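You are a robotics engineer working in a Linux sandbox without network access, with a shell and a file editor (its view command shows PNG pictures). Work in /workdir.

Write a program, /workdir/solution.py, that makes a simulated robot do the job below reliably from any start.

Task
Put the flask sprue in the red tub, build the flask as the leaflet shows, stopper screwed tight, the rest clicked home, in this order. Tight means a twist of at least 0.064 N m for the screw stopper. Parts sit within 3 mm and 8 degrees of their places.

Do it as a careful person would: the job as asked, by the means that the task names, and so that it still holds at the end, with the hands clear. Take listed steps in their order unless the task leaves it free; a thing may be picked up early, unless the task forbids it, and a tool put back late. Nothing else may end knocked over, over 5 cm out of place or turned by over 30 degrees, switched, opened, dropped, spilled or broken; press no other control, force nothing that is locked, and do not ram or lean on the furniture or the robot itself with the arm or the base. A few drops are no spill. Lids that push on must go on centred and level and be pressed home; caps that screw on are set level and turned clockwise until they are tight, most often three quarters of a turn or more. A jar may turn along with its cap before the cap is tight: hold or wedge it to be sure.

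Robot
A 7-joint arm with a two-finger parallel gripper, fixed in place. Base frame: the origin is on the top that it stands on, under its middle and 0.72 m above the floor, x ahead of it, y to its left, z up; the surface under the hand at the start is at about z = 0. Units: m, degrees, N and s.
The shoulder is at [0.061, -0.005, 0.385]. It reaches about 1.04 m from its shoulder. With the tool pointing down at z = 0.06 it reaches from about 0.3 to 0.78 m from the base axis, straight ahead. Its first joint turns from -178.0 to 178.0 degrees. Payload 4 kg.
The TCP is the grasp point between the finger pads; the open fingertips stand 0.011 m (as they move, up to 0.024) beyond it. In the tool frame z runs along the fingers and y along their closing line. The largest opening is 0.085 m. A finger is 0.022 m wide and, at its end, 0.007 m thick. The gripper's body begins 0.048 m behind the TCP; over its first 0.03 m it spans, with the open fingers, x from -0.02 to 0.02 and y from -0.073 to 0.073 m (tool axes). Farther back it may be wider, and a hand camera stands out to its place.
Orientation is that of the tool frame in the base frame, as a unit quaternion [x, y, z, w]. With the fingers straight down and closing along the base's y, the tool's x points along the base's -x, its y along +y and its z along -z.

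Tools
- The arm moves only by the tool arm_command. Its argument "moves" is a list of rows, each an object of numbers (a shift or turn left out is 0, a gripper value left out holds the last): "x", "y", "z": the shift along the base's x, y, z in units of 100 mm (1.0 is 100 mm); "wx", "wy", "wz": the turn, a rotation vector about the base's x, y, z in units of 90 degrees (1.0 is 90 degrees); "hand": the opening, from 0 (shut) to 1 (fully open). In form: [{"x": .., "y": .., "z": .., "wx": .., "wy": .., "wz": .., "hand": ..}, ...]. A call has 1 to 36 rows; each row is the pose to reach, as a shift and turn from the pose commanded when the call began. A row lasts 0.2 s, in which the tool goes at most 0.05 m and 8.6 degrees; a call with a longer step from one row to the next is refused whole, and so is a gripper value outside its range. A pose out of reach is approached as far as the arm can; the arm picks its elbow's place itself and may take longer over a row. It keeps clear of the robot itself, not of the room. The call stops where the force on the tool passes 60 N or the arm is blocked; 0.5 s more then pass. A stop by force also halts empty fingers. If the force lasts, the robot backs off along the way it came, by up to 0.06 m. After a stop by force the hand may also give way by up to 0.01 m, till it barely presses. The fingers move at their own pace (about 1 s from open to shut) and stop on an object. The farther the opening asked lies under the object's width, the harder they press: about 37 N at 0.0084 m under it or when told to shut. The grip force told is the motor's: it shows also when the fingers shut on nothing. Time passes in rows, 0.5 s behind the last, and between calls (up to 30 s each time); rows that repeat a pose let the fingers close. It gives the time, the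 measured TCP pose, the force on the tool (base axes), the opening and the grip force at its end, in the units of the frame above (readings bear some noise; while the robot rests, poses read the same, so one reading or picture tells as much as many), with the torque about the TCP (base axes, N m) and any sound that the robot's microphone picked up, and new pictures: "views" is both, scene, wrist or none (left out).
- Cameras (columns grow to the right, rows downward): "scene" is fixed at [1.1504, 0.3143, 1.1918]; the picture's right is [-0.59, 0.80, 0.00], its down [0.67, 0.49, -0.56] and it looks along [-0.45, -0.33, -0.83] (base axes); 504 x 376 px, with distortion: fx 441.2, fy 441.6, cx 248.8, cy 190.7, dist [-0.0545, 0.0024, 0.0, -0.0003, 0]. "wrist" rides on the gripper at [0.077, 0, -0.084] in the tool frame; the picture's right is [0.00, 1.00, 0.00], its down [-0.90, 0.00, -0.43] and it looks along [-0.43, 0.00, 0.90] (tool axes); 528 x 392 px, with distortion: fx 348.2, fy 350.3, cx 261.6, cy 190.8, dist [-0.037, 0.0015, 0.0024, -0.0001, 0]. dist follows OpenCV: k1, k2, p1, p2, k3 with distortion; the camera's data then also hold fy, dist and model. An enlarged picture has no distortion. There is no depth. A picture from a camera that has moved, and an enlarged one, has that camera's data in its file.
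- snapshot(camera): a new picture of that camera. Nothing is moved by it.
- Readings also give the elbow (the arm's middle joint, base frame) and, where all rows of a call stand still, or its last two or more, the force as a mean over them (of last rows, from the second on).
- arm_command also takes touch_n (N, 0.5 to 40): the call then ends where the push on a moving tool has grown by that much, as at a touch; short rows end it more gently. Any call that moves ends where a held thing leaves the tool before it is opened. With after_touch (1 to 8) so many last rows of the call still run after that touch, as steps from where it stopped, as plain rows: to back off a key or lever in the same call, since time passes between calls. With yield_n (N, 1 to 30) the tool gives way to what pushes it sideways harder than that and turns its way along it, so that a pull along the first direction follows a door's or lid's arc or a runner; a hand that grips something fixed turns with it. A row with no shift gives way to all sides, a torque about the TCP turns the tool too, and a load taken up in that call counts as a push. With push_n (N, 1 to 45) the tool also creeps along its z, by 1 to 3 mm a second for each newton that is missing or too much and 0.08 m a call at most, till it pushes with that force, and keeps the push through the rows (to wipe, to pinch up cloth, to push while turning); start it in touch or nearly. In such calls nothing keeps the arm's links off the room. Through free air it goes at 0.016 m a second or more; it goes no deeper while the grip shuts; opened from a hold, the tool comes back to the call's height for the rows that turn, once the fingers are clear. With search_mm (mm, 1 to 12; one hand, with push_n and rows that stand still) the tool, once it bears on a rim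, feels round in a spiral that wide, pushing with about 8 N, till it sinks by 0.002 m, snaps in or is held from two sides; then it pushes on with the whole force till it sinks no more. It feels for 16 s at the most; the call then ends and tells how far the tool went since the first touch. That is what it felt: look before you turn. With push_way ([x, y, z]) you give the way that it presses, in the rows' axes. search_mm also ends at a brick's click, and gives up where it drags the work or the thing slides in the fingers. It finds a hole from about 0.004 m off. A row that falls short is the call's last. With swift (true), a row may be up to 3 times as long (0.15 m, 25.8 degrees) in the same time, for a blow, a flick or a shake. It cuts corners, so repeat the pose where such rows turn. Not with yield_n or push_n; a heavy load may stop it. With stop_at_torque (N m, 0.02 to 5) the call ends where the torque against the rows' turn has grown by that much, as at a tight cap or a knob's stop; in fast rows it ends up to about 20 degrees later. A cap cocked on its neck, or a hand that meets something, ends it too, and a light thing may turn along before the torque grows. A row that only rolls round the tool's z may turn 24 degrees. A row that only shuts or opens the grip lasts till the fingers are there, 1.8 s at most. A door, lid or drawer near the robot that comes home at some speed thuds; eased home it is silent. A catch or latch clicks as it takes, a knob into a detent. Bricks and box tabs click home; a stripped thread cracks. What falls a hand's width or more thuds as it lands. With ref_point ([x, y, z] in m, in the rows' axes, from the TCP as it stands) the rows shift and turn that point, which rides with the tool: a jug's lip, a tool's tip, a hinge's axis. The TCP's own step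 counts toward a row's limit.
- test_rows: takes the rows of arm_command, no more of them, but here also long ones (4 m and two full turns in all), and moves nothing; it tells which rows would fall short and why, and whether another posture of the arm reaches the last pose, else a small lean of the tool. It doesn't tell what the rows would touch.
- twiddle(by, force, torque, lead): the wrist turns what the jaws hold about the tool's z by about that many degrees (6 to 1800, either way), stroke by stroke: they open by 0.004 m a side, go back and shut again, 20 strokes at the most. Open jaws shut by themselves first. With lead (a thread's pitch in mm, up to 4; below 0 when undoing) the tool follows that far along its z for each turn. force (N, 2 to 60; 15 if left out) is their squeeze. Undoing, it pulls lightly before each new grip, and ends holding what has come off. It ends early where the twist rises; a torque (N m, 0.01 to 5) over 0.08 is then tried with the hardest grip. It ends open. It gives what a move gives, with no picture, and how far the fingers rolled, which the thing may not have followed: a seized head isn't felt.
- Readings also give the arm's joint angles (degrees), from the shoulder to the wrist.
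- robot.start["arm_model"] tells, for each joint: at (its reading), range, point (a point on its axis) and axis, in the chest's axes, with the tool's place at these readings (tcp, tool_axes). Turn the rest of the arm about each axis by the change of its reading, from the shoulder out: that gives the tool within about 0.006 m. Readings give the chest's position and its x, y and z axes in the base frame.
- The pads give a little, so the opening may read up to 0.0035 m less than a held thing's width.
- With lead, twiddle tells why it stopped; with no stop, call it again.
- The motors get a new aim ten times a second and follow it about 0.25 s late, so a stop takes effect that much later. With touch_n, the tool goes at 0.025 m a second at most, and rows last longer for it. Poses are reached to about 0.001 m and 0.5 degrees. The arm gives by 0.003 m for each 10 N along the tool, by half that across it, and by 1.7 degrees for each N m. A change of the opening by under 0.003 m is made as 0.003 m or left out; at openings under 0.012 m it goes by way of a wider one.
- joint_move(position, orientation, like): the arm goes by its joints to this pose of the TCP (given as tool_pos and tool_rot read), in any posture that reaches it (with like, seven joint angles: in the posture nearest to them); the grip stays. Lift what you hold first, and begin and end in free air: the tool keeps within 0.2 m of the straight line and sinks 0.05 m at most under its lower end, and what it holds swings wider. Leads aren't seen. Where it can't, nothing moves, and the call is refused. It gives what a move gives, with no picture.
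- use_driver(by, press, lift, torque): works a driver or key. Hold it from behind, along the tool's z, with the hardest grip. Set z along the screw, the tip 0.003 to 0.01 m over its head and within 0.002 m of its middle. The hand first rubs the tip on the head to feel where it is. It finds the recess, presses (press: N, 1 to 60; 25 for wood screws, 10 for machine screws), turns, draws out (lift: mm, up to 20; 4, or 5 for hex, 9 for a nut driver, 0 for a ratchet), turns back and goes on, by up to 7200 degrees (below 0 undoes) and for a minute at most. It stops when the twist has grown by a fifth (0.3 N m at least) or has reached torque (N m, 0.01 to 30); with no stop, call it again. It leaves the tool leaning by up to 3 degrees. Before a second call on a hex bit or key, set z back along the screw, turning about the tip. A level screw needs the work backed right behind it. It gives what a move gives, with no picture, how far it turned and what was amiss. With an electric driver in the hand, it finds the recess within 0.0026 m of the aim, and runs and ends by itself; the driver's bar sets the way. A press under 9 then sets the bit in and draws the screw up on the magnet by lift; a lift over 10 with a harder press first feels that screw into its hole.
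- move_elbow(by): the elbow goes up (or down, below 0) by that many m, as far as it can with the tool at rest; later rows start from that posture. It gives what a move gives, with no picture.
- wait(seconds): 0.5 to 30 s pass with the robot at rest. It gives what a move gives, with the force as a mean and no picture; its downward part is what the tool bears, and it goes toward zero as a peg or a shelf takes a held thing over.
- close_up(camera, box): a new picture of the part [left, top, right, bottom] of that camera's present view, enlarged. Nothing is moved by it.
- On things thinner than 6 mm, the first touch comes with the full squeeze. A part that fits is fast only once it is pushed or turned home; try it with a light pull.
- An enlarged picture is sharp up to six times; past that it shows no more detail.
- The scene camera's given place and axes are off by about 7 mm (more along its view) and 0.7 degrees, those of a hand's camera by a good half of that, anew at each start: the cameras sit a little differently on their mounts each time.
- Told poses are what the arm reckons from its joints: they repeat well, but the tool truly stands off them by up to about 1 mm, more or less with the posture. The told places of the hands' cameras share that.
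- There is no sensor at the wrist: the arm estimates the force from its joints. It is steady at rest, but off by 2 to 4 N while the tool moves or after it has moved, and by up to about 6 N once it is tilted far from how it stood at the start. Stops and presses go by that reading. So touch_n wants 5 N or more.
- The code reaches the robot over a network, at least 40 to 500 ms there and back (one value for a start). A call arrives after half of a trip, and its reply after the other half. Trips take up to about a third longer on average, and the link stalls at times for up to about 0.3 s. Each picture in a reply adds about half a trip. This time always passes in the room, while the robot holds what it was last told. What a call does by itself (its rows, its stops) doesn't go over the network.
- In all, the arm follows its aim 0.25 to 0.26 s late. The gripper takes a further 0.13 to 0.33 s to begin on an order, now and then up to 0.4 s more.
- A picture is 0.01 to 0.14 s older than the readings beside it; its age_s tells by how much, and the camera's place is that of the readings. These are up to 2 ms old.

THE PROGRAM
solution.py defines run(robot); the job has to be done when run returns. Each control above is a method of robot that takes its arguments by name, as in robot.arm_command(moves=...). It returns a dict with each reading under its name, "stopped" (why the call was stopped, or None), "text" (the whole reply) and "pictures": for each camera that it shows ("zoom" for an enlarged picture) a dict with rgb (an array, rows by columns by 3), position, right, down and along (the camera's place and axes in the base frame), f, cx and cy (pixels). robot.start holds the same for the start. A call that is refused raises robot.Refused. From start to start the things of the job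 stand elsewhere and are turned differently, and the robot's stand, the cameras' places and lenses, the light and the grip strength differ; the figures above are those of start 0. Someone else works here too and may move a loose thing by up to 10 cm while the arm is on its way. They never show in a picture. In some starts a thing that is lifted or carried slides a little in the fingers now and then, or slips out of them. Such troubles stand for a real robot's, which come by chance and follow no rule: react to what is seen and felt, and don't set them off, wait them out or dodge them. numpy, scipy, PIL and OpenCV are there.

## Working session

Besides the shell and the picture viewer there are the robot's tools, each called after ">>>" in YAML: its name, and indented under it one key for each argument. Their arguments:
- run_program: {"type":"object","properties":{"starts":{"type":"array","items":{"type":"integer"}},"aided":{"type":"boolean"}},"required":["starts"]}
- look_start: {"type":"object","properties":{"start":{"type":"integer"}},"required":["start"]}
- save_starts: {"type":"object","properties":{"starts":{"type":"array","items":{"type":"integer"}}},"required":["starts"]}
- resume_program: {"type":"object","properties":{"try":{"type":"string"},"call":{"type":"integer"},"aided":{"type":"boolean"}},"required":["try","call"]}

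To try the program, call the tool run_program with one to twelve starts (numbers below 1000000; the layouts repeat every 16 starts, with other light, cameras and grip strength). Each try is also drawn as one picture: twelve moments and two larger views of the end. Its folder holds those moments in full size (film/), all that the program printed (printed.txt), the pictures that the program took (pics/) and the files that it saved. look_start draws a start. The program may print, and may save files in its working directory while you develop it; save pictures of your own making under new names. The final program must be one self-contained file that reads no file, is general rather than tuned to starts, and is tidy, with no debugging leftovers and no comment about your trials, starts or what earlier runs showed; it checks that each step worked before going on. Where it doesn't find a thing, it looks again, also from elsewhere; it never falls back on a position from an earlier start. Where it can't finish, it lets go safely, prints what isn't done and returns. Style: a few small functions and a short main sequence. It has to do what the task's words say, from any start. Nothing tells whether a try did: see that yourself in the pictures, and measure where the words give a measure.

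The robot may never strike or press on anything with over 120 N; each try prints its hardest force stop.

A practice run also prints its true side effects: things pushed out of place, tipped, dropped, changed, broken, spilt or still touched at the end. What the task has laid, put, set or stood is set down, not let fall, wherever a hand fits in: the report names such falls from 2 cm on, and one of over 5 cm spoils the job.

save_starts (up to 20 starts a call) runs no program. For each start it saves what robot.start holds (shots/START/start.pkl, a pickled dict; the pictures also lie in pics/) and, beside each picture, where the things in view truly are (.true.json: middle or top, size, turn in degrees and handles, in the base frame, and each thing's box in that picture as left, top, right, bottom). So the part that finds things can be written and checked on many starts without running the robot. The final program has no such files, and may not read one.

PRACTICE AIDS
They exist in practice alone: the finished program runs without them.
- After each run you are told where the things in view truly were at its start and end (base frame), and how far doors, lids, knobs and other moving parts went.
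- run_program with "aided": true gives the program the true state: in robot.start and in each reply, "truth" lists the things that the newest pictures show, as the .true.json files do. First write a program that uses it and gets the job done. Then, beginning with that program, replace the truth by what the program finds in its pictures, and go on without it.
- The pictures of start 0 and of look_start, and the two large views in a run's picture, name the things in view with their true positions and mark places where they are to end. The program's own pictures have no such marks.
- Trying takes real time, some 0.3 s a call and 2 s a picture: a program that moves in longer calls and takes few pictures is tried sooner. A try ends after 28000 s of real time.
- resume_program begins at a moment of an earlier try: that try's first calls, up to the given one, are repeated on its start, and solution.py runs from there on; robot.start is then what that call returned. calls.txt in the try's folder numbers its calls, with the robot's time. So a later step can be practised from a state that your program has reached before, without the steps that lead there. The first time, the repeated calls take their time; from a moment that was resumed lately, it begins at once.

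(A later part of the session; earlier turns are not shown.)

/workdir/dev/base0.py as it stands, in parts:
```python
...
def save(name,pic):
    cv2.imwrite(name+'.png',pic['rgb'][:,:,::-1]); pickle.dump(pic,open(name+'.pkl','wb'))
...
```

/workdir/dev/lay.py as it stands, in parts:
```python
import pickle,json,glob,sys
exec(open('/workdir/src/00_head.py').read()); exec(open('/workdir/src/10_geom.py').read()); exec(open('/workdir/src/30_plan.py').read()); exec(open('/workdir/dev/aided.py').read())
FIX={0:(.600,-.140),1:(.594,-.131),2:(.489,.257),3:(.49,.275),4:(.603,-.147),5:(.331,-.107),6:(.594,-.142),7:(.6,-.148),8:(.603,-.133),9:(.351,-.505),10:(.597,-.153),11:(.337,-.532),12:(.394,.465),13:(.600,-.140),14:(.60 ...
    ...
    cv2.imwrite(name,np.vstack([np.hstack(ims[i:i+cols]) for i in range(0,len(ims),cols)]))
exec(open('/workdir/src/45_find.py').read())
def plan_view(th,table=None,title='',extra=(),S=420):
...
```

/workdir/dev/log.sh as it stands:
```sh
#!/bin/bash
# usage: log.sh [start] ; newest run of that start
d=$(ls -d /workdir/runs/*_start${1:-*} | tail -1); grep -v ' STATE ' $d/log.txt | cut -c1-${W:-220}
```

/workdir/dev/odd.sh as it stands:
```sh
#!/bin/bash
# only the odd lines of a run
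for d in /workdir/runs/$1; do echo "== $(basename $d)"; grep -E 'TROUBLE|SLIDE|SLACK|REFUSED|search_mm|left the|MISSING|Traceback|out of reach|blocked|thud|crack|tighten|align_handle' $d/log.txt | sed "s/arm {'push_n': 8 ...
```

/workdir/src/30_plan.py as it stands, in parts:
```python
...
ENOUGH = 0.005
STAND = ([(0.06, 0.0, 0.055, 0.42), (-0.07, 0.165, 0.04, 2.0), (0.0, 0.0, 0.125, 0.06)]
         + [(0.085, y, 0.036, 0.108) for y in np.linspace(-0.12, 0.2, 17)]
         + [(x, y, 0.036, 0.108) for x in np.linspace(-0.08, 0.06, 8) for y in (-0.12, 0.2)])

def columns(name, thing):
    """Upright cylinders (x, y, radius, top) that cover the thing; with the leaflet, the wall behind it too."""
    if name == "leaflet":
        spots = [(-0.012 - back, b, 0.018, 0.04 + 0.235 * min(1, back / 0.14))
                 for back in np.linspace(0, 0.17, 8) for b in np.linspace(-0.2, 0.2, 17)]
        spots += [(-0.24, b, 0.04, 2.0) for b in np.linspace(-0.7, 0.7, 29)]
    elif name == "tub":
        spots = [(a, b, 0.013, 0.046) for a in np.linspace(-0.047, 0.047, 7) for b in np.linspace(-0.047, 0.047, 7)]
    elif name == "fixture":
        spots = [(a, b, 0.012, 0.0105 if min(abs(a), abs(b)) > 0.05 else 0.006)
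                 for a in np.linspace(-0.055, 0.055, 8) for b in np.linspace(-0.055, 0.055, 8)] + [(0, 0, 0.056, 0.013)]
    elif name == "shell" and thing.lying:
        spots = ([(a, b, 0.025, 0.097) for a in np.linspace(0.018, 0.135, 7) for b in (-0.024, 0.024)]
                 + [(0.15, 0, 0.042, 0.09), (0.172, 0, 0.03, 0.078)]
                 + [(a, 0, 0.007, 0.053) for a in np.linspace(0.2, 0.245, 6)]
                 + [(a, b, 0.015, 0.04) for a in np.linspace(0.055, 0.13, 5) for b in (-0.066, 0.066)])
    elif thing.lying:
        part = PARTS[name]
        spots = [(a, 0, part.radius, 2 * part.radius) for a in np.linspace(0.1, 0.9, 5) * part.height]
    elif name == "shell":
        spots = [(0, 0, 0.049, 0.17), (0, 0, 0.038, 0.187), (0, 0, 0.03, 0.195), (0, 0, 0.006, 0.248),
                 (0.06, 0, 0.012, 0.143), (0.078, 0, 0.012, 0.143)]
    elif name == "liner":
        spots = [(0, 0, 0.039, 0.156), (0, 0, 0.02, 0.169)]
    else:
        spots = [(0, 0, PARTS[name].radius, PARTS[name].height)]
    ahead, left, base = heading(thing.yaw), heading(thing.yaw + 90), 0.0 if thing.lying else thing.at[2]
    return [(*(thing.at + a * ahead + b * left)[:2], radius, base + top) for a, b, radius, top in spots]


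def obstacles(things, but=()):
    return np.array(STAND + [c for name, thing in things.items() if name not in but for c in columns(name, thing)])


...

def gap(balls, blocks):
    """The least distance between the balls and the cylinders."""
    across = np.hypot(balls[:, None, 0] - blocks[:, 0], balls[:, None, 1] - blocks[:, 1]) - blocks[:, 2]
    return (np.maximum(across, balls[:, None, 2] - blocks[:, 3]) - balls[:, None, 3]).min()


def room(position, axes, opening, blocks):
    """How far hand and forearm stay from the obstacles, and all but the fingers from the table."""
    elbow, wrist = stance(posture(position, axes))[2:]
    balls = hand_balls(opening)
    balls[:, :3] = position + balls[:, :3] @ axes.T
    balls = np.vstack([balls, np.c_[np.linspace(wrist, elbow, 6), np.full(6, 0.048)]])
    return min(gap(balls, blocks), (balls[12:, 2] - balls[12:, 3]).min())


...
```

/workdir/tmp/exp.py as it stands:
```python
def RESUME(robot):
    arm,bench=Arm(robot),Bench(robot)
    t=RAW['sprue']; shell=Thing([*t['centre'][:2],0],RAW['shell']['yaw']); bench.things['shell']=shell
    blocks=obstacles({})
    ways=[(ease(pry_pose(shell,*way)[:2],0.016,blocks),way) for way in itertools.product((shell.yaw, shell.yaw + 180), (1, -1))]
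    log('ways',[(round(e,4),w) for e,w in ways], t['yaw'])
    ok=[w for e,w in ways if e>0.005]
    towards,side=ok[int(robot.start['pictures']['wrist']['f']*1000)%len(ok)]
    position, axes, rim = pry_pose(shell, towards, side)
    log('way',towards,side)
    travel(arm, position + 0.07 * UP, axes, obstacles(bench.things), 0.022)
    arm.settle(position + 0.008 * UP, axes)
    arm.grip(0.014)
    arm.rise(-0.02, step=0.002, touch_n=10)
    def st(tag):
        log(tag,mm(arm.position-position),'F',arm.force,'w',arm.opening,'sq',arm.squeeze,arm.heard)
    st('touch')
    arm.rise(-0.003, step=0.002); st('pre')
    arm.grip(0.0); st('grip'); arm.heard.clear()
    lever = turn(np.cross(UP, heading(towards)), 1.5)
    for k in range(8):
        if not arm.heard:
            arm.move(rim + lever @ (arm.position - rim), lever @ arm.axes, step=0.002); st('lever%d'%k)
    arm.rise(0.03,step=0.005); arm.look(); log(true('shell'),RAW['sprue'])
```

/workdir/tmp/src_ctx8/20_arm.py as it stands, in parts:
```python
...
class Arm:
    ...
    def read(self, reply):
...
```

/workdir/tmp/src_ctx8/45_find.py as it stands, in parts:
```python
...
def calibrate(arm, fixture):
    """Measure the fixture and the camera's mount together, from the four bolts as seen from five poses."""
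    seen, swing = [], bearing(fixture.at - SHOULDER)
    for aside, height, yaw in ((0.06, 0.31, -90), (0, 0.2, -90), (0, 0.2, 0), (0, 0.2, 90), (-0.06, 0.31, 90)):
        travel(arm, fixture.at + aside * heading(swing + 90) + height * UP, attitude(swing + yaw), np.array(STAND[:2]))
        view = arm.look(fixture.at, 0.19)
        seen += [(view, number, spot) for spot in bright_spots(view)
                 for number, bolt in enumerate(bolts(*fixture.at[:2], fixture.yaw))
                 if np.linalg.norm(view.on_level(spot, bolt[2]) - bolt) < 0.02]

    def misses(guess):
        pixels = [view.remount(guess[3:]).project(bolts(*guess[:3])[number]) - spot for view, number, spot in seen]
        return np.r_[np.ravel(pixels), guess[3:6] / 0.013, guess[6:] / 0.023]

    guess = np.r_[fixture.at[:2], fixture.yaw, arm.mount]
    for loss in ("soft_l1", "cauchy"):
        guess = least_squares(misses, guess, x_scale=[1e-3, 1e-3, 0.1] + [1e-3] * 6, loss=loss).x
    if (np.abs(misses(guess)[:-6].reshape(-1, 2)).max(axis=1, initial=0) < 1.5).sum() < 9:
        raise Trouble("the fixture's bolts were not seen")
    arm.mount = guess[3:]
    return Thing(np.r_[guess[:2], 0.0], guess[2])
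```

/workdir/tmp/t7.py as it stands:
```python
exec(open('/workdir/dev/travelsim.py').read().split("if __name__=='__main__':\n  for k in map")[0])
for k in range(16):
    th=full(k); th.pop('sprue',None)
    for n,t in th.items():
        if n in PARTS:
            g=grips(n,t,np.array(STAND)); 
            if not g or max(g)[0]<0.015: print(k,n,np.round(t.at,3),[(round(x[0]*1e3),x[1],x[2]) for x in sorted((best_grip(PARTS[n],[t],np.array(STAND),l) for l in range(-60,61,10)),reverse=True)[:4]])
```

```bash
cd /workdir && W=420 dev/log.sh 5; grep -E "cushion" runs/043_start5/log.txt | grep -v STATE | cut -c1-160 | head -8;  python - <<'E'
from PIL import Image
Image.open('/workdir/shots/5/pics/000_scene.png').resize((1008,752)).save('/workdir/tmp/v.png')
E
```

```text
  4   17 [0.16, 0.14, 0.02] [-1.  0.  0.] -> None  h
  4   17 [0.16, -0.08, 0.02] [-1.  0.  0.] -> None  h
  4   17 [0.07, -0.18, 0.02] [0. 1. 0.] -> None  h
  4   17 [0.0, -0.18, 0.02] [0. 1. 0.] -> 32 (0.0 -116.0 20.0) (row 34: the arm would meet the robot's body; short by 0.004
  4   17 [0.05, 0.26, 0.02] [ 0. -1.  0.] -> None  h
  4   17 [0.16, 0.14, 0.05] [-1.  0.  0.] -> 23 (114.0 140.0 50.0) (row 25: the arm would meet the robot's body; short by 0.004
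  4   17 [0.16, -0.08, 0.05] [-1.  0.  0.] -> 23 (114.0 -80.0 50.0) (row 25: the arm would meet the robot's body; short by 0.003
  4   17 [0.07, -0.18, 0.05] [0. 1. 0.] -> 29 (70.0 -122.0 50.0) (row 31: the arm would meet the robot's body; short by 0.004
  4   17 [0.0, -0.18, 0.05] [0. 1. 0.] -> 29 (0.0 -122.0 50.0) (row 31: the arm would meet the robot's body; short by 0.003
  4   17 [0.05, 0.26, 0.05] [ 0. -1.  0.] -> 27 (50.0 206.0 50.0) (row 29: the arm would meet the robot's body; short by 0.004
  4   17 [0.16, 0.14, 0.085] [-1.  0.  0.] -> 17 (126.0 140.0 85.0) (row 19: the arm would meet the robot's body; short by 0.003
  4   17 [0.16, -0.08, 0.085] [-1.  0.  0.] -> 18 (124.0 -80.0 85.0) (row 20: the arm would meet the robot's body; short by 0.005
  4   17 [0.07, -0.18, 0.085] [0. 1. 0.] -> 23 (70.0 -134.0 85.0) (row 25: the arm would meet the robot's body; short by 0.004
  4   17 [0.0, -0.18, 0.085] [0. 1. 0.] -> 23 (0.0 -134.0 85.0) (row 25: the arm would meet the robot's body; short by 0.004
  4   17 [0.05, 0.26, 0.085] [ 0. -1.  0.] -> 21 (50.0 218.0 85.0) (row 23: the arm would meet the robot's body; short by 0.005
  4   17 [0.08, 0.18, 0.15] [ 0.  0. -1.] -> 21 (80.0 180.0 108.0) (row 23: the arm would meet the robot's body; short by 0.003
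  4   17 [0.09, -0.1, 0.15] [ 0.  0. -1.] -> 22 (90.0 -100.0 106.0) (row 24: the arm would meet the robot's body; short by 0.005
  4   17 END
220  396 add_part cushion
220  396 stage cushion
220  396 pick_up cushion 285 -50
225  406       fit#14 cushion moved (0.6 0.3 0.0) sharp 0.32
225  406    locate cushion (86.4 -156.6 0.0)y0 -> (86.9 -156.3 0.0)y0 |   TRUE(86.0 -156.0 0.0) y-134.0 t0
229  410       fit#15 cushion moved (-0.0 -0.8 0.0) sharp 0.20
229  410    locate cushion (86.9 -156.3 0.0)y0 -> (86.9 -157.2 0.0)y0 |   TRUE(86.0 -156.0 0.0) y-134.0 t0
243  435    look_for cushion -> None | (255.3 -233.2 0.0)y0  TRUE(254.0 -234.0 0.0) y-119.0 t0
```

View /workdir/tmp/v.png

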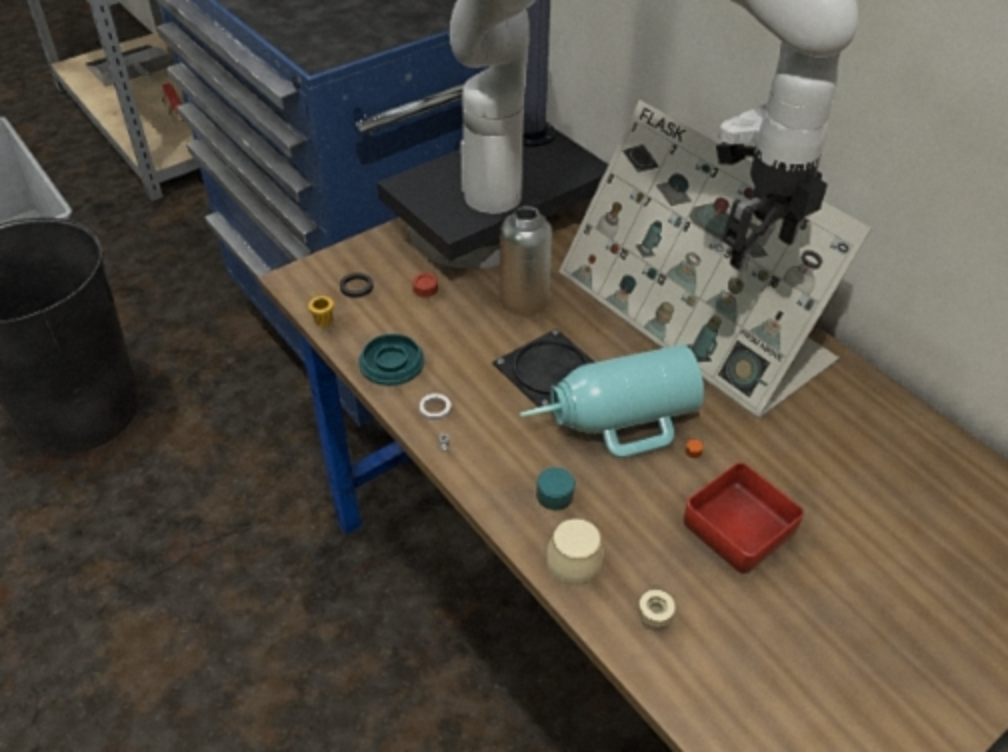

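```bash
cd /workdir && python - <<'E'
p='src/30_plan.py'; s=open(p).read()
a=s.index('STAND = ('); b=s.index('def columns')
s=s[:a]+'''STAND = [(0.06, 0.0, 0.055, 0.42), (-0.07, 0.165, 0.04, 2.0), (0.0, 0.0, 0.125, 0.06)]
PLATE_MIDDLE, PLATE_HALF = np.array([0.01, 0.042, 0.0]), np.array([0.111, 0.173, 0.103])


'''+s[b:]
a=s.index('def gap('); b=s.index('def room(')
s=s[:a]+'''def gap(balls, blocks):
    """The least distance from the balls to the cylinders and to the plate of the robot's stand."""
    across = np.hypot(balls[:, None, 0] - blocks[:, 0], balls[:, None, 1] - blocks[:, 1]) - blocks[:, 2]
    plate = (np.abs(balls[:, :3] - PLATE_MIDDLE) - PLATE_HALF).max(axis=1)
    return (np.c_[np.maximum(across, balls[:, None, 2] - blocks[:, 3]), plate] - balls[:, 3:]).min()


'''+s[b:]
open(p,'w').write(s)
p='src/45_find.py'; s=open(p).read(); s=s.replace("np.array(STAND[:2])","obstacles({})"); open(p,'w').write(s)
E
python tmp/t7.py; (python dev/travelsim.py 0 1 2 3 4 5 6 7 > tmp/o1 2>&1 &  python dev/travelsim.py 8 9 10 11 12 13 14 15 > tmp/o2 2>&1; wait); cat tmp/o1 tmp/o2 | tr '\n' ';'; ./build.sh dev/trace.py
```

```text
5 cushion [ 0.086 -0.156  0.   ] [(12, 45, -40), (12, 45, -30), (6, 45, -50), (-18, 60, -60)]
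0 to shell:113(top435,j2 -2);1 to shell:100(top420,j2 -4);2 to shell:47(top426,j2 -2);3 to foot:22(top432,j2 -2);4 to shell:113(top428,j2 -2);5 to shell:113(top425,j2 -2) on shell:28(top446,j2 -2);6 to foot:113(top432,j2 -2);7 to shell:113(top420,j2 -2);8 to shell:113(top420,j2 -2);9 to shell:113(top425,j2 -2);10 to shell:90(top427,j2 -2);11 to foot:113(top430,j2 -2);12 to shell:-3(top427,j2 -2);13 to foot:113(top437,j2 -2);14 to shell:39(top423,j2 -2);15 to shell:109(top420,j2 -2);
```

>>> run_program:
  starts: [44,41,1011,1013,1017,48,50,52,53,54,56,58]
  aided: true

```text
start 44: the program ran to its end; ended at 1510 s after 701 calls; force stops 0; side effects: none; picture: runs/053_start44/film.png
truly, at the start (base frame, m): flask sprue middle [0.322, 0.45, 0.048], turned 151.0 degrees; red tub top [0.126, 0.234, 0.004], turned 139.0 degrees; flask foot middle [0.281, 0.606, 0.01], turned -128.0 degrees; liner cushion middle [0.494, 0.514, 0.01], turned -51.0 degrees; steel liner middle [0.455, 0.631, 0.085], turned 34.0 degrees; rubber collar middle [0.495, 0.77, 0.005], turned -33.0 degrees; tea strainer middle [0.538, 0.565, 0.019], turned -99.0 degrees; stopper spring middle [0.315, 0.522, 0.01], turned -107.0 degrees; inner cup middle [0.176, 0.437, 0.015], turned -130.0 degrees; small flask shell middle [0.251, 0.354, 0.04], turned 151.0 degrees; neck gasket middle [0.407, 0.363, 0.004], turned -76.0 degrees; screw stopper middle [0.241, 0.491, 0.013], turned -64.0 degrees; pouring button middle [0.1, 0.476, 0.008], turned 39.0 degrees; flask cup middle [0.037, 0.343, 0.026], turned -155.0 degrees; leaflet middle [0.582, 0.311, 0.133], turned -130.0 degrees
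truly, at the end (base frame, m): flask sprue middle [0.123, 0.262, 0.036], turned 75.0 degrees; red tub top [0.124, 0.235, 0.004], turned 140.0 degrees; flask foot middle [0.383, 0.467, 0.016], turned -145.0 degrees; small flask shell middle [0.37, 0.455, 0.112], turned -137.0 degrees; flask cup middle [0.383, 0.467, 0.219], turned 176.0 degrees; leaflet middle [0.582, 0.311, 0.133], turned -130.0 degrees

start 41: the simulator could not run this start; take another

start 1011: the program ran to its end; ended at 33 s after 43 calls; force stops 0; side effects: none; picture: runs/053_start1011/film.png
truly, at the start (base frame, m): flask sprue middle [0.315, 0.23, 0.216], turned 165.0 degrees; flask foot middle [0.889, 0.233, 0.01], turned -28.0 degrees; liner cushion middle [0.612, 0.166, 0.01], turned -38.0 degrees; steel liner middle [0.665, 0.277, 0.085], turned 26.0 degrees; rubber collar middle [0.761, 0.139, 0.005], turned 116.0 degrees; tea strainer middle [0.752, 0.385, 0.019], turned -53.0 degrees; inner cup middle [0.425, 0.472, 0.015], turned 139.0 degrees; small flask shell middle [0.298, 0.234, 0.098], turned 165.0 degrees; neck gasket middle [0.2, 0.507, 0.004], turned 56.0 degrees; screw stopper middle [0.091, 0.483, 0.013], turned 146.0 degrees; pouring button middle [0.41, 0.163, 0.008], turned -16.0 degrees; flask cup middle [0.269, 0.387, 0.026], turned 94.0 degrees; leaflet middle [0.453, 0.011, 0.133], turned -178.0 degrees
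truly, at the end (base frame, m): flask sprue middle [0.315, 0.23, 0.216], turned 165.0 degrees; red tub top [0.122, 0.333, 0.004], turned -172.0 degrees; flask foot middle [0.889, 0.233, 0.01], turned -28.0 degrees; liner cushion middle [0.612, 0.166, 0.01], turned -38.0 degrees; steel liner middle [0.665, 0.277, 0.085], turned 26.0 degrees; rubber collar middle [0.761, 0.139, 0.005], turned 116.0 degrees; tea strainer middle [0.752, 0.385, 0.019], turned -53.0 degrees; stopper spring middle [0.208, 0.386, 0.01], turned 33.0 degrees; inner cup middle [0.425, 0.472, 0.015], turned 139.0 degrees; small flask shell middle [0.298, 0.234, 0.098], turned 165.0 degrees; neck gasket middle [0.2, 0.507, 0.004], turned 56.0 degrees; screw stopper middle [0.091, 0.483, 0.013], turned 146.0 degrees; pouring button middle [0.41, 0.163, 0.008], turned -16.0 degrees; flask cup middle [0.269, 0.387, 0.026], turned 94.0 degrees
Not finished: the arm was stopped on its way: out of reach. Not built in: foot, cushion, liner, collar, strainer, shell, gasket, stopper, spring, button, inner cup, cup.

start 1013: the program ran to its end; ended at 2265 s after 1126 calls; force stops 0; side effects: fl cup on the floor; picture: runs/053_start1013/film.png
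truly, at the start (base frame, m): flask sprue middle [0.438, -0.198, 0.048], turned -20.0 degrees; red tub top [0.717, -0.096, 0.004], turned -178.0 degrees; flask foot middle [0.196, -0.291, 0.01], turned 131.0 degrees; liner cushion middle [0.086, -0.156, 0.01], turned -134.0 degrees; steel liner middle [0.202, -0.044, 0.085], turned -32.0 degrees; rubber collar middle [0.014, -0.242, 0.005], turned -103.0 degrees; tea strainer middle [0.055, -0.327, 0.019], turned -20.0 degrees; stopper spring middle [0.379, -0.321, 0.01], turned 143.0 degrees; inner cup middle [0.534, -0.252, 0.015], turned -26.0 degrees; small flask shell middle [0.494, -0.093, 0.04], turned -20.0 degrees; neck gasket middle [0.312, -0.291, 0.004], turned 29.0 degrees; screw stopper middle [0.745, -0.271, 0.013], turned 119.0 degrees; pouring button middle [0.592, -0.053, 0.008], turned 19.0 degrees; flask cup middle [0.629, -0.298, 0.026], turned 113.0 degrees; leaflet middle [0.389, 0.15, 0.133], turned 3.0 degrees; red tub middle [0.717, -0.096, 0.023], turned -178.0 degrees
truly, at the end (base frame, m): flask sprue middle [0.715, -0.095, 0.036], turned -122.0 degrees; red tub top [0.718, -0.096, 0.004], turned -178.0 degrees; flask foot middle [0.351, -0.11, 0.016], turned 178.0 degrees; inner cup middle [0.351, -0.109, 0.224], turned -11.0 degrees; small flask shell middle [0.368, -0.11, 0.112], turned 0.0 degrees; flask cup middle [0.358, -0.478, -0.694], turned -175.0 degrees
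Not finished: the hand cannot get at the cup. Not built in: cup.

start 1017: the program did not end by itself; ended at 107 s after 72 calls; force stops 0; side effects: none; picture: runs/053_start1017/film.png
truly, at the start (base frame, m): flask sprue middle [0.267, -0.417, 0.048], turned 77.0 degrees; red tub top [0.014, -0.283, 0.004], turned -149.0 degrees; flask foot middle [0.559, -0.534, 0.01], turned 159.0 degrees; liner cushion middle [0.631, -0.686, 0.01], turned -135.0 degrees; steel liner middle [0.371, -0.676, 0.085], turned -137.0 degrees; rubber collar middle [0.454, -0.738, 0.005], turned -61.0 degrees; tea strainer middle [0.411, -0.439, 0.019], turned 94.0 degrees; stopper spring middle [0.353, -0.401, 0.01], turned 93.0 degrees; inner cup middle [0.418, -0.576, 0.015], turned 86.0 degrees; small flask shell middle [0.155, -0.374, 0.04], turned 77.0 degrees; neck gasket middle [0.263, -0.396, 0.004], turned -37.0 degrees; screw stopper middle [0.242, -0.613, 0.013], turned 10.0 degrees; pouring button middle [0.349, -0.271, 0.008], turned 108.0 degrees; flask cup middle [0.236, -0.232, 0.026], turned -67.0 degrees
truly, at the end (base frame, m): flask sprue middle [0.267, -0.417, 0.048], turned 77.0 degrees; red tub top [0.014, -0.283, 0.004], turned -149.0 degrees; flask foot middle [0.559, -0.534, 0.01], turned 159.0 degrees; liner cushion middle [0.631, -0.686, 0.01], turned -135.0 degrees; steel liner middle [0.371, -0.676, 0.085], turned -137.0 degrees; rubber collar middle [0.454, -0.738, 0.005], turned -61.0 degrees; tea strainer middle [0.411, -0.439, 0.019], turned 94.0 degrees; stopper spring middle [0.353, -0.401, 0.01], turned 93.0 degrees; inner cup middle [0.418, -0.576, 0.015], turned 86.0 degrees; small flask shell middle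 [0.155, -0.374, 0.04], turned 77.0 degrees; neck gasket middle [0.263, -0.396, 0.004], turned -37.0 degrees; screw stopper middle [0.242, -0.613, 0.013], turned 10.0 degrees; pouring button middle [0.349, -0.271, 0.008], turned 108.0 degrees; flask cup middle [0.236, -0.232, 0.026], turned -67.0 degrees; leaflet middle [0.109, -0.694, 0.133], turned 136.0 degrees

start 48: the program ran to its end; ended at 1570 s after 699 calls; force stops 0; side effects: none; picture: runs/053_start48/film.png
truly, at the start (base frame, m): flask sprue middle [0.507, -0.244, 0.048], turned 65.0 degrees; flask foot middle [0.717, 0.037, 0.01], turned -177.0 degrees; liner cushion middle [0.833, -0.027, 0.01], turned -122.0 degrees; steel liner middle [0.784, -0.129, 0.085], turned -139.0 degrees; rubber collar middle [0.932, -0.174, 0.005], turned -71.0 degrees; tea strainer middle [0.947, -0.012, 0.019], turned 34.0 degrees; stopper spring middle [0.376, 0.076, 0.01], turned 92.0 degrees; inner cup middle [0.527, -0.236, 0.015], turned 42.0 degrees; small flask shell middle [0.406, -0.18, 0.04], turned 65.0 degrees; neck gasket middle [0.431, 0.073, 0.004], turned -121.0 degrees; screw stopper middle [0.622, -0.044, 0.013], turned -175.0 degrees; pouring button middle [0.506, -0.024, 0.008], turned 57.0 degrees; flask cup middle [0.389, -0.042, 0.026], turned -74.0 degrees
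truly, at the end (base frame, m): flask sprue middle [0.207, -0.211, 0.036], turned -60.0 degrees; red tub top [0.209, -0.212, 0.004], turned -75.0 degrees; flask foot middle [0.6, -0.14, 0.016], turned 169.0 degrees; small flask shell middle [0.582, -0.14, 0.112], turned 179.0 degrees; flask cup middle [0.6, -0.14, 0.219], turned -94.0 degrees; leaflet middle [0.634, -0.417, 0.133], turned 178.0 degrees

start 50: the simulator could not run this start; take another

start 52: the program ran to its end; ended at 1781 s after 778 calls; force stops 0; side effects: none; picture: runs/053_start52/film.png
truly, at the start (base frame, m): flask sprue middle [0.587, -0.184, 0.048], turned 83.0 degrees; red tub top [0.212, -0.25, 0.004], turned 163.0 degrees; flask foot middle [0.733, 0.021, 0.01], turned -83.0 degrees; liner cushion middle [0.574, 0.036, 0.01], turned 175.0 degrees; steel liner middle [0.834, -0.166, 0.085], turned -107.0 degrees; rubber collar middle [0.938, 0.003, 0.005], turned -118.0 degrees; tea strainer middle [0.721, -0.154, 0.019], turned -46.0 degrees; stopper spring middle [0.323, -0.16, 0.01], turned 94.0 degrees; inner cup middle [0.337, -0.089, 0.015], turned 167.0 degrees; small flask shell middle [0.472, -0.154, 0.04], turned 83.0 degrees; neck gasket middle [0.351, -0.002, 0.004], turned 174.0 degrees; screw stopper middle [0.449, -0.005, 0.013], turned 155.0 degrees; pouring button middle [0.267, -0.127, 0.008], turned 62.0 degrees; flask cup middle [0.162, -0.096, 0.026], turned -33.0 degrees; leaflet middle [0.533, -0.407, 0.133], turned -180.0 degrees; red tub middle [0.212, -0.25, 0.023], turned 163.0 degrees
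truly, at the end (base frame, m): flask sprue middle [0.211, -0.248, 0.036], turned -75.0 degrees; red tub top [0.212, -0.25, 0.004], turned 163.0 degrees; flask foot middle [0.601, -0.14, 0.016], turned -98.0 degrees; small flask shell middle [0.583, -0.14, 0.112], turned 179.0 degrees; flask cup middle [0.601, -0.14, 0.219], turned -78.0 degrees; leaflet middle [0.533, -0.407, 0.133], turned -180.0 degrees

start 53: the program ran to its end; ended at 2166 s after 916 calls; force stops 0; side effects: none; picture: runs/053_start53/film.png
truly, at the start (base frame, m): flask sprue middle [0.438, -0.198, 0.048], turned -20.0 degrees; red tub top [0.717, -0.096, 0.004], turned -178.0 degrees; flask foot middle [0.196, -0.291, 0.01], turned 131.0 degrees; liner cushion middle [0.086, -0.156, 0.01], turned -134.0 degrees; steel liner middle [0.202, -0.044, 0.085], turned -32.0 degrees; rubber collar middle [0.014, -0.242, 0.005], turned -103.0 degrees; tea strainer middle [0.055, -0.327, 0.019], turned -20.0 degrees; stopper spring middle [0.379, -0.321, 0.01], turned 143.0 degrees; inner cup middle [0.534, -0.252, 0.015], turned -26.0 degrees; small flask shell middle [0.494, -0.093, 0.04], turned -20.0 degrees; neck gasket middle [0.312, -0.291, 0.004], turned 29.0 degrees; screw stopper middle [0.745, -0.271, 0.013], turned 119.0 degrees; pouring button middle [0.592, -0.053, 0.008], turned 19.0 degrees; flask cup middle [0.629, -0.298, 0.026], turned 113.0 degrees
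truly, at the end (base frame, m): flask sprue middle [0.717, -0.094, 0.036], turned 102.0 degrees; red tub top [0.719, -0.096, 0.004], turned -178.0 degrees; flask foot middle [0.351, -0.11, 0.016], turned 172.0 degrees; small flask shell middle [0.368, -0.111, 0.112], turned -2.0 degrees; flask cup middle [0.351, -0.11, 0.219], turned 127.0 degrees; leaflet middle [0.389, 0.15, 0.133], turned 3.0 degrees
The cup is down on its seat, but no click was heard.

start 54: the simulator could not run this start; take another

start 56: the program ran to its end; ended at 1588 s after 750 calls; force stops 0; side effects: none; picture: runs/053_start56/film.png
truly, at the start (base frame, m): flask sprue middle [0.372, -0.015, 0.048], turned 173.0 degrees; red tub top [0.21, -0.207, 0.004], turned 170.0 degrees; flask foot middle [0.675, 0.005, 0.01], turned -110.0 degrees; liner cushion middle [0.919, 0.032, 0.01], turned 76.0 degrees; steel liner middle [0.824, -0.24, 0.085], turned 97.0 degrees; rubber collar middle [0.716, -0.149, 0.005], turned 172.0 degrees; tea strainer middle [0.871, -0.069, 0.019], turned -48.0 degrees; stopper spring middle [0.524, -0.246, 0.01], turned 150.0 degrees; inner cup middle [0.465, 0.045, 0.015], turned -166.0 degrees; small flask shell middle [0.342, -0.131, 0.04], turned 173.0 degrees; neck gasket middle [0.325, 0.021, 0.004], turned 134.0 degrees; screw stopper middle [0.492, -0.143, 0.013], turned 103.0 degrees; pouring button middle [0.576, 0.012, 0.008], turned -115.0 degrees; flask cup middle [0.213, 0.018, 0.026], turned -19.0 degrees; leaflet middle [0.469, -0.402, 0.133], turned 175.0 degrees
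truly, at the end (base frame, m): flask sprue middle [0.212, -0.207, 0.036], turned -31.0 degrees; red tub top [0.21, -0.207, 0.004], turned 170.0 degrees; flask foot middle [0.601, -0.14, 0.016], turned -126.0 degrees; small flask shell middle [0.583, -0.14, 0.112], turned 178.0 degrees; flask cup middle [0.601, -0.14, 0.219], turned -36.0 degrees; leaflet middle [0.469, -0.402, 0.133], turned 175.0 degrees

start 58: the program ran to its end; ended at 1962 s after 821 calls; force stops 0; side effects: none; picture: runs/053_start58/film.png
truly, at the start (base frame, m): flask foot middle [0.727, -0.02, 0.01], turned -180.0 degrees; liner cushion middle [0.915, 0.039, 0.01], turned 62.0 degrees; steel liner middle [0.88, -0.06, 0.085], turned 128.0 degrees; rubber collar middle [0.858, -0.185, 0.005], turned -46.0 degrees; tea strainer middle [0.739, -0.234, 0.019], turned 109.0 degrees; stopper spring middle [0.551, 0.065, 0.01], turned 125.0 degrees; inner cup middle [0.35, -0.026, 0.015], turned -180.0 degrees; small flask shell middle [0.414, -0.183, 0.04], turned 4.0 degrees; neck gasket middle [0.509, -0.224, 0.004], turned 7.0 degrees; screw stopper middle [0.538, -0.021, 0.013], turned 114.0 degrees; pouring button middle [0.32, 0.063, 0.008], turned 114.0 degrees; flask cup middle [0.227, -0.024, 0.026], turned -44.0 degrees
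truly, at the end (base frame, m): flask sprue middle [0.19, -0.205, 0.036], turned -59.0 degrees; red tub top [0.193, -0.206, 0.004], turned 178.0 degrees; flask foot middle [0.6, -0.141, 0.016], turned -177.0 degrees; small flask shell middle [0.583, -0.141, 0.112], turned 180.0 degrees; flask cup middle [0.6, -0.141, 0.219], turned -43.0 degrees; leaflet middle [0.673, -0.38, 0.133], turned 179.0 degrees
```

```bash
cd /workdir; W=170 dev/odd.sh '053_*' | grep -v 'tighten\|align_handle'
```

```text
== 053_start1011
 1 3 REFUSED joint_move it found no way there; nothing moved
 2 7 REFUSED joint_move it found no way there; nothing moved
 3 9 arm (217.4 179.7 490.2) F [0.6, 1.2, 1.0] w85.0 out of reach, approached as far as the arm can: row 5 (row 5: the arm would meet the robot's body; short by 0.003 m a
 4 10 REFUSED joint_move it found no way there; nothing moved
 5 11 REFUSED joint_move it found no way there; nothing moved
 6 11 REFUSED joint_move it found no way there; nothing moved
 7 12 REFUSED joint_move it found no way there; nothing moved
 8 14 REFUSED joint_move it found no way there; nothing moved
 9 14 REFUSED joint_move it found no way there; nothing moved
 10 15 REFUSED joint_move it found no way there; nothing moved
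 11 17 arm (224.9 156.8 522.2) F [0.6, 0.6, -1.8] w85.0 out of reach, approached as far as the arm can: row 4 (row 4: the arm would meet the robot's body; short by 0.005 
 11 17 !! TROUBLE in survey : the arm was stopped on its way: out of reach w85.0 sq0
 13 19 arm (225.2 157.1 547.1) F [1.3, -0.4, -0.2] w85.0 out of reach, approached as far as the arm can: row 2 (row 2: the arm would meet the robot's body; short by 0.025
 14 20 REFUSED joint_move it found no way there; nothing moved
 15 21 arm (225.2 157.1 547.1) F [1.3, -0.4, -0.1] w85.0 out of reach, approached as far as the arm can: row 1 (row 1: the arm would meet the robot's body; short by 0.024
 15 21 !! TROUBLE in survey : the arm was stopped on its way: out of reach w85.0 sq0
 17 22 arm (225.2 157.1 547.1) F [1.3, -0.4, -0.1] w85.0 out of reach, approached as far as the arm can: row 1 (row 1: the arm would meet the robot's body; short by 0.025
 18 23 REFUSED joint_move it found no way there; nothing moved
 19 24 arm (225.2 157.1 547.1) F [1.4, -0.4, -0.1] w85.0 out of reach, approached as far as the arm can: row 1 (row 1: the arm would meet the robot's body; short by 0.024
 19 24 !! TROUBLE in survey : the arm was stopped on its way: out of reach w85.0 sq0
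 21 25 arm (225.2 157.1 547.1) F [1.3, -0.3, -0.2] w85.0 out of reach, approached as far as the arm can: row 1 (row 1: the arm would meet the robot's body; short by 0.025
 22 26 REFUSED joint_move it found no way there; nothing moved
 23 27 arm (225.2 157.1 547.1) F [1.2, -0.4, -0.2] w85.0 out of reach, approached as far as the arm can: row 1 (row 1: the arm would meet the robot's body; short by 0.024
 23 27 !! TROUBLE in survey : the arm was stopped on its way: out of reach w85.0 sq0
 25 29 arm (225.2 157.1 547.1) F [1.2, -0.4, -0.1] w85.0 out of reach, approached as far as the arm can: row 1 (row 1: the arm would meet the robot's body; short by 0.025
 26 29 REFUSED joint_move it found no way there; nothing moved
 27 30 arm (225.2 157.1 547.1) F [1.2, -0.4, -0.2] w85.0 out of reach, approached as far as the arm can: row 1 (row 1: the arm would meet the robot's body; short by 0.024
 27 30 !! TROUBLE in survey : the arm was stopped on its way: out of reach w85.0 sq0
 29 32 arm (225.2 157.1 547.1) F [1.2, -0.4, -0.2] w85.0 out of reach, approached as far as the arm can: row 1 (row 1: the arm would meet the robot's body; short by 0.025
 30 33 arm (225.2 157.1 547.1) F [1.3, -0.4, -0.3] w85.0 out of reach, approached as far as the arm can: row 1 (row 1: the arm would meet the robot's body; short by 0.027
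== 053_start1013
 69 108 found 10 views; strainer MISSING shell(513.2 4.4 48.0)y-110t90.0
100 240 ~SLIDE shell joint_move by(tool) (2.4 0.7 7.4) by(base) (3.9 -3.7 -5.7) tilt 86 47 z179 w50.4 sq26
105 252 ~SLIDE shell arm_command by(tool) (-8.3 4.5 -3.6) by(base) (-2.2 -6.4 -7.5) tilt 47 0 z98 w65.5 sq0
183 410 !! TROUBLE in locate : the cushion is not where it was w55.2 sq0
278 587 search (347.1 -108.1 42.7) F [0.9, -1.7, 1.0] w39.6 [-0.002, 0.0014, 0.0003] it sank and bears again, or is held from two sides; the commanded pose is now the mea
281 592 ~SLIDE cushion arm_command by(tool) (0.0 -0.1 3.6) by(base) (0.1 0.1 -3.6) tilt 0 0 z20 w55.7 sq0
337 700 ~SLIDE liner arm_command by(tool) (-1.9 1.1 0.4) by(base) (-2.1 -0.5 -0.4) tilt 0 0 z107 w52.3 sq0
360 748 ~SLIDE collar joint_move by(tool) (3.2 5.1 75.9) by(base) (-9.0 6.3 -75.3) tilt 1 0 z5 w4.1 sq0
360 748 joi (178.4 -280.1 103.0) F [-1.0, -1.1, -1.9] w4.1 stopped: the held thing left the tool; the commanded pose is now the measured one
360 748 !! TROUBLE in put_down : the arm was stopped on its way: the held thing left the tool; the commanded pose is now the measured one w4.1 sq0
428 869 ~SLIDE collar arm_command by(tool) (0.0 -0.4 10.7) by(base) (0.3 0.4 -10.7) tilt 0 0 z183 w20.9 sq0
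450 916 !! TROUBLE in locate : the strainer is not where it was w52.3 sq0
506 1016 !! TROUBLE in locate : the strainer is not where it was w52.3 sq0
579 1148 ~SLIDE strainer arm_command by(tool) (-1.1 1.4 5.8) by(base) (-1.4 -1.1 -5.8) tilt 0 0 z180 w52.3 sq0
625 1249 ~SLIDE shell arm_command by(tool) (0.6 -1.2 -1.9) by(base) (1.3 0.1 1.9) tilt 0 0 z112 w65.5 sq0
653 1305 ~SLIDE gasket arm_command by(tool) (-0.5 -1.0 4.9) by(base) (0.1 1.1 -4.9) tilt 0 12 z207 w17.3 sq0
830 1745 ~SLIDE spring arm_command by(tool) (-0.4 -0.2 3.8) by(base) (-0.4 0.3 -3.8) tilt 0 0 z221 w26.9 sq0
865 1821 ~SLIDE button arm_command by(tool) (-0.6 0.7 -2.9) by(base) (-0.8 -0.5 2.9) tilt 0 0 z228 w21.6 sq19
924 1944 ~SLIDE cup arm_command by(tool) (-0.4 -0.9 3.9) by(base) (0.1 1.0 -3.9) tilt 0 1 z309 w69.1 sq20
925 1948 ~SLIDE cup joint_move by(tool) (35.9 433.6 756.3) by(base) (-183.1 -390.0 -758.8) tilt 1 72 z-449 w64.1 sq0
925 1948 joi (493.6 -192.2 315.2) F [0.1, -1.1, -1.2] w64.1 heard: thud stopped: the held thing left the tool; the commanded pose is now the measured one
925 1948 !! TROUBLE in set_on : the arm was stopped on its way: the held thing left the tool; the commanded pose is now the measured one w64.1 sq0
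926 1949 arm (493.7 -192.3 315.3) F [0.2, -1.1, -1.1] w72.7 heard: thud
975 2019 !! TROUBLE in stage : the hand cannot get at the cup w85.2 sq0
1026 2098 !! TROUBLE in stage : the hand cannot get at the cup w85.2 sq0
1075 2178 !! TROUBLE in stage : the hand cannot get at the cup w85.2 sq0
1123 2254 !! TROUBLE in stage : the hand cannot get at the cup w85.2 sq0
== 053_start1017
== 053_start41
== 053_start44
 87 152 ~SLIDE shell arm_command by(tool) (-6.7 1.3 -3.9) by(base) (-4.4 2.6 -5.9) tilt 83 0 z98 w66.0 sq0
180 340 ~SLIDE cushion arm_command by(tool) (0.4 0.2 3.3) by(base) (0.4 0.2 -3.3) tilt 0 0 z20 w55.6 sq0
286 557 ~SLIDE collar arm_command by(tool) (-0.2 -4.3 12.0) by(base) (-3.9 2.0 -12.0) tilt 0 2 z183 w20.8 sq0
343 670 ~SLIDE strainer arm_command by(tool) (-0.1 -0.5 5.4) by(base) (-0.5 0.2 -5.4) tilt 0 0 z180 w52.4 sq0
416 835 ~SLIDE gasket arm_command by(tool) (-0.5 0.1 3.6) by(base) (-0.1 -0.5 -3.6) tilt 0 13 z208 w17.2 sq0
587 1273 ~SLIDE spring arm_command by(tool) (0.3 -0.4 4.4) by(base) (-0.1 0.5 -4.4) tilt 1 0 z220 w26.8 sq0
617 1336 ~SLIDE button arm_command by(tool) (-0.3 -0.7 -1.9) by(base) (-0.8 0.2 1.9) tilt 0 0 z228 w36.0 sq0
663 1440 REFUSED joint_move it found no way there; nothing moved
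664 1443 REFUSED joint_move it found no way there; nothing moved
675 1462 ~SLIDE cup arm_command by(tool) (-0.1 -0.3 2.9) by(base) (-0.3 -0.1 -2.9) tilt 0 0 z310 w68.8 sq18
675 1462 REFUSED joint_move it found no way there; nothing moved
676 1464 REFUSED joint_move it found no way there; nothing moved
678 1467 ~SLIDE cup joint_move by(tool) (1.6 0.3 5.0) by(base) (0.6 1.3 -5.1) tilt 0 5 z305 w68.8 sq18
685 1481 ~SLIDE cup arm_command by(tool) (-1.2 0.3 -1.9) by(base) (-0.4 -1.2 1.9) tilt 5 0 z219 w68.8 sq18
== 053_start48
 85 204 ~SLIDE shell arm_command by(tool) (-3.8 1.0 7.4) by(base) (-5.8 -4.2 -4.4) tilt 85 0 z98 w66.0 sq0
202 446 ~SLIDE cushion arm_command by(tool) (0.0 -1.0 3.2) by(base) (0.3 0.9 -3.2) tilt 0 0 z20 w55.5 sq0
234 518 ~SLIDE liner arm_command by(tool) (-2.3 -0.5 -0.4) by(base) (-2.4 0.5 -0.0) tilt 0 0 z85 w52.0 sq0
308 663 ~SLIDE collar arm_command by(tool) (-0.4 -6.4 13.0) by(base) (1.4 6.3 -12.9) tilt 0 1 z183 w20.5 sq0
369 786 ~SLIDE strainer arm_command by(tool) (-1.1 0.9 4.9) by(base) (-1.3 -0.5 -4.9) tilt 0 0 z180 w52.0 sq0
443 956 ~SLIDE gasket arm_command by(tool) (0.1 0.1 4.5) by(base) (0.1 -0.1 -4.5) tilt 0 14 z208 w17.5 sq0
474 1026 ~SLIDE stopper arm_command by(tool) (0.1 2.1 -0.2) by(base) (-0.5 -2.0 0.2) tilt 0 0 z229 w41.5 sq17
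479 1033 ~SLIDE stopper arm_command by(tool) (0.4 0.0 -3.6) by(base) (0.4 -0.1 3.6) tilt 0 0 z219 w56.0 sq0
594 1340 ~SLIDE spring arm_command by(tool) (-0.4 -0.2 -2.1) by(base) (-0.3 0.3 2.1) tilt 0 1 z228 w12.5 sq17
595 1341 ~SLIDE spring arm_command by(tool) (0.0 -0.0 6.9) by(base) (-0.0 -0.0 -6.9) tilt 1 0 z221 w27.2 sq0
687 1540 ~SLIDE cup arm_command by(tool) (-1.0 0.3 -3.3) by(base) (-1.0 -0.0 3.3) tilt 0 0 z219 w68.8 sq19
689 1544 ~SLIDE cup arm_command by(tool) (1.9 0.3 -2.1) by(base) (1.8 -0.8 2.1) tilt 0 0 z219 w83.3 sq0
== 053_start50
 82 146 ~SLIDE shell arm_command by(tool) (-5.9 2.6 -2.4) by(base) (-3.3 2.7 -5.4) tilt 83 0 z98 w65.5 sq0
== 053_start52
 80 143 ~SLIDE shell arm_command by(tool) (-0.3 0.2 2.4) by(base) (-0.7 -0.1 -2.3) tilt 86 85 z234 w50.8 sq36
 83 160 ~SLIDE shell arm_command by(tool) (1.1 -0.5 -2.7) by(base) (2.1 1.3 1.5) tilt 85 4 z102 w50.8 sq35
 84 162 ~SLIDE shell arm_command by(tool) (-3.2 1.6 4.9) by(base) (-4.2 -1.8 -4.0) tilt 4 0 z98 w66.0 sq0
248 530 !! TROUBLE in locate : the collar is not where it was w20.0 sq0
343 726 ~SLIDE collar arm_command by(tool) (-0.6 -4.9 0.8) by(base) (0.7 4.8 -0.8) tilt 0 2 z193 w20.8 sq0
379 806 ~SLIDE strainer arm_command by(tool) (-0.9 0.1 4.8) by(base) (-0.9 0.1 -4.8) tilt 0 0 z180 w52.0 sq0
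423 924 ~SLIDE shell arm_command by(tool) (-1.1 0.3 -1.7) by(base) (-0.8 0.9 1.7) tilt 0 0 z112 w50.8 sq36
455 989 ~SLIDE gasket arm_command by(tool) (-0.4 1.4 2.7) by(base) (-0.8 -1.2 -2.7) tilt 1 9 z208 w17.2 sq0
491 1068 ~SLIDE stopper arm_command by(tool) (0.3 -1.8 -2.9) by(base) (0.8 1.7 2.9) tilt 0 0 z219 w56.0 sq0
626 1437 ~SLIDE spring arm_command by(tool) (-0.5 0.4 4.2) by(base) (-0.6 -0.2 -4.2) tilt 0 0 z220 w26.8 sq0
== 053_start53
 65 117 found 10 views; foot(197.8 -287.9 0.0)y0 cushion(87.7 -152.8 0.0)y0 strainer MISSING shell(515.5 4.7 48.0)y-111t90.0
 99 220 ~SLIDE shell arm_command by(tool) (-2.1 2.9 -0.6) by(base) (0.5 -3.0 -2.0) tilt 87 0 z98 w66.0 sq0
133 299 REFUSED joint_move it found no way there; nothing moved
213 475 ~SLIDE cushion arm_command by(tool) (-0.3 0.3 3.7) by(base) (-0.4 -0.0 -3.7) tilt 0 0 z20 w55.7 sq0
304 679 !! TROUBLE in locate : the collar is not where it was w20.4 sq0
351 761 found 10 views; strainer MISSING shell(543.2 -135.0 0.0)y0
389 869 ~SLIDE collar arm_command by(tool) (0.7 -5.4 10.8) by(base) (3.2 4.3 -10.8) tilt 0 1 z183 w20.4 sq0
427 954 ~SLIDE strainer arm_command by(tool) (-0.9 -0.0 5.2) by(base) (-0.9 0.2 -5.2) tilt 0 0 z180 w52.1 sq0
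501 1132 ~SLIDE gasket arm_command by(tool) (-1.2 -0.1 4.2) by(base) (-0.9 0.7 -4.2) tilt 0 11 z207 w17.3 sq0
561 1270 ~SLIDE stopper arm_command by(tool) (1.6 1.1 -0.9) by(base) (1.3 -1.5 0.9) tilt 0 0 z219 w56.4 sq0
677 1618 ~SLIDE spring arm_command by(tool) (0.0 -0.3 4.7) by(base) (0.1 0.3 -4.7) tilt 0 0 z221 w27.1 sq0
705 1684 ~SLIDE button arm_command by(tool) (-0.7 0.5 -2.2) by(base) (-0.8 -0.3 2.2) tilt 0 0 z228 w21.6 sq18
772 1843 ~SLIDE cup arm_command by(tool) (-0.4 0.0 -3.1) by(base) (-0.4 0.1 3.1) tilt 0 0 z220 w69.1 sq19
773 1846 ~SLIDE cup arm_command by(tool) (-1.0 0.0 -11.7) by(base) (-1.0 0.3 11.7) tilt 0 0 z220 w69.1 sq18
785 1878 !! TROUBLE in measure_part : the cup is not on the flask w83.5 sq0
831 1961 found 10 views; cup MISSING
847 1993 found 14 views; cup MISSING
864 2029 found 18 views; cup MISSING
== 053_start54
== 053_start56
 81 136 ~SLIDE shell joint_move by(tool) (1.3 1.0 2.5) by(base) (-0.2 -2.6 -1.6) tilt 87 92 z239 w50.8 sq39
 84 148 ~SLIDE shell arm_command by(tool) (-0.6 -2.0 -2.2) by(base) (3.0 0.1 -0.2) tilt 92 3 z100 w50.8 sq39
 85 149 ~SLIDE shell arm_command by(tool) (-1.1 1.4 4.8) by(base) (-4.2 -2.2 -2.0) tilt 3 0 z98 w66.0 sq0
203 385 ~SLIDE cushion arm_command by(tool) (0.3 1.1 2.0) by(base) (0.0 -1.2 -2.0) tilt 0 0 z20 w55.7 sq0
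288 552 ~SLIDE collar arm_command by(tool) (-0.6 -5.4 10.8) by(base) (0.8 5.4 -10.8) tilt 0 2 z183 w20.5 sq0
347 665 ~SLIDE strainer arm_command by(tool) (-1.6 0.4 4.3) by(base) (-1.6 0.0 -4.3) tilt 0 0 z180 w51.9 sq0
388 755 ~SLIDE shell arm_command by(tool) (2.2 0.2 -0.5) by(base) (0.4 -2.2 0.5) tilt 0 0 z306 w50.8 sq32
392 771 ~SLIDE shell arm_command by(tool) (-1.8 0.1 -0.9) by(base) (-0.6 1.7 0.9) tilt 0 0 z112 w50.8 sq32
394 774 ~SLIDE shell arm_command by(tool) (1.7 -1.1 0.4) by(base) (1.5 -1.3 -0.4) tilt 0 0 z112 w66.0 sq0
424 831 ~SLIDE gasket arm_command by(tool) (-0.1 2.7 0.1) by(base) (-0.8 -2.5 -0.1) tilt 0 1 z211 w17.2 sq0
457 902 REFUSED joint_move it found no way there; nothing moved
458 904 REFUSED joint_move it found no way there; nothing moved
459 908 REFUSED joint_move it found no way there; nothing moved
604 1272 ~SLIDE spring arm_command by(tool) (-1.8 0.8 0.4) by(base) (-1.9 -0.3 -0.4) tilt 0 1 z244 w12.8 sq21
607 1277 ~SLIDE spring arm_command by(tool) (0.7 -0.3 3.7) by(base) (0.8 0.1 -3.7) tilt 1 0 z221 w27.3 sq0
635 1335 ~SLIDE button arm_command by(tool) (-0.4 -0.2 -2.9) by(base) (-0.4 0.3 2.9) tilt 0 0 z228 w22.0 sq19
723 1535 search (603.6 -139.8 219.3) F [-1.2, 1.3, 7.2] w69.3 [0.002, -0.0009, -0.0049]
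726 1541 ~SLIDE cup arm_command by(tool) (-2.3 -0.2 -7.1) by(base) (-2.2 0.7 7.1) tilt 0 1 z220 w69.3 sq20
727 1543 ~SLIDE cup arm_command by(tool) (-2.3 -0.1 -8.1) by(base) (-2.3 0.7 8.1) tilt 1 0 z220 w69.3 sq20
== 053_start58
 88 217 ~SLIDE shell arm_command by(tool) (-6.4 1.0 -4.4) by(base) (1.3 4.2 -6.5) tilt 83 0 z98 w65.5 sq0
208 492 ~SLIDE cushion arm_command by(tool) (0.5 -0.3 3.8) by(base) (0.6 0.2 -3.8) tilt 0 0 z20 w55.3 sq0
280 655 !! TROUBLE in locate : the collar is not where it was w20.8 sq0
352 803 ~SLIDE collar arm_command by(tool) (0.1 -5.0 -0.3) by(base) (1.3 4.9 0.3) tilt 0 1 z195 w20.5 sq0
390 892 ~SLIDE strainer arm_command by(tool) (-0.5 -0.7 4.6) by(base) (-0.3 0.8 -4.6) tilt 0 0 z180 w51.5 sq0
464 1086 ~SLIDE gasket arm_command by(tool) (-1.4 0.2 6.8) by(base) (-1.4 0.2 -6.8) tilt 2 0 z204 w17.5 sq0
670 1628 ~SLIDE spring arm_command by(tool) (-0.6 0.1 4.9) by(base) (-0.6 0.0 -4.9) tilt 0 0 z220 w26.7 sq0
```

```bash
cd /workdir && ls runs/053_start1017 runs/053_start41 2>&1 | head -30; tail -5 runs/053_start1017/calls.txt; cat runs/053_start1017/printed.txt; tail -5 runs/053_start1017/log.txt | cut -c1-200; head -12 runs/053_start1011/calls.txt | cut -c1-250
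```

```text
runs/053_start1017:
calls.txt
film
film.png
log.txt
pics
printed.txt
solution.py

runs/053_start41:
log.txt
pics
printed.txt
solution.py
68 101.7 s close_up
69 102.6 s arm_command
70 105.4 s joint_move
71 106.4 s arm_command
72 106.5 s close_up
  3   14 survey
 41   66    calibrated (321.4 -515.9 0.0)y45 -> (326.5 -522.8 0.0)y45 45.4 (0.6 3.8 0.1 -1.1 5.4 -8.4)
1 3.1 s arm_command
2 7.1 s arm_command
3 8.8 s arm_command
4 9.6 s arm_command
5 10.6 s arm_command
6 11.4 s arm_command
7 12.5 s arm_command
8 13.5 s arm_command
9 14.4 s arm_command
10 15.4 s arm_command
11 17.3 s arm_command
12 18.0 s arm_command
```

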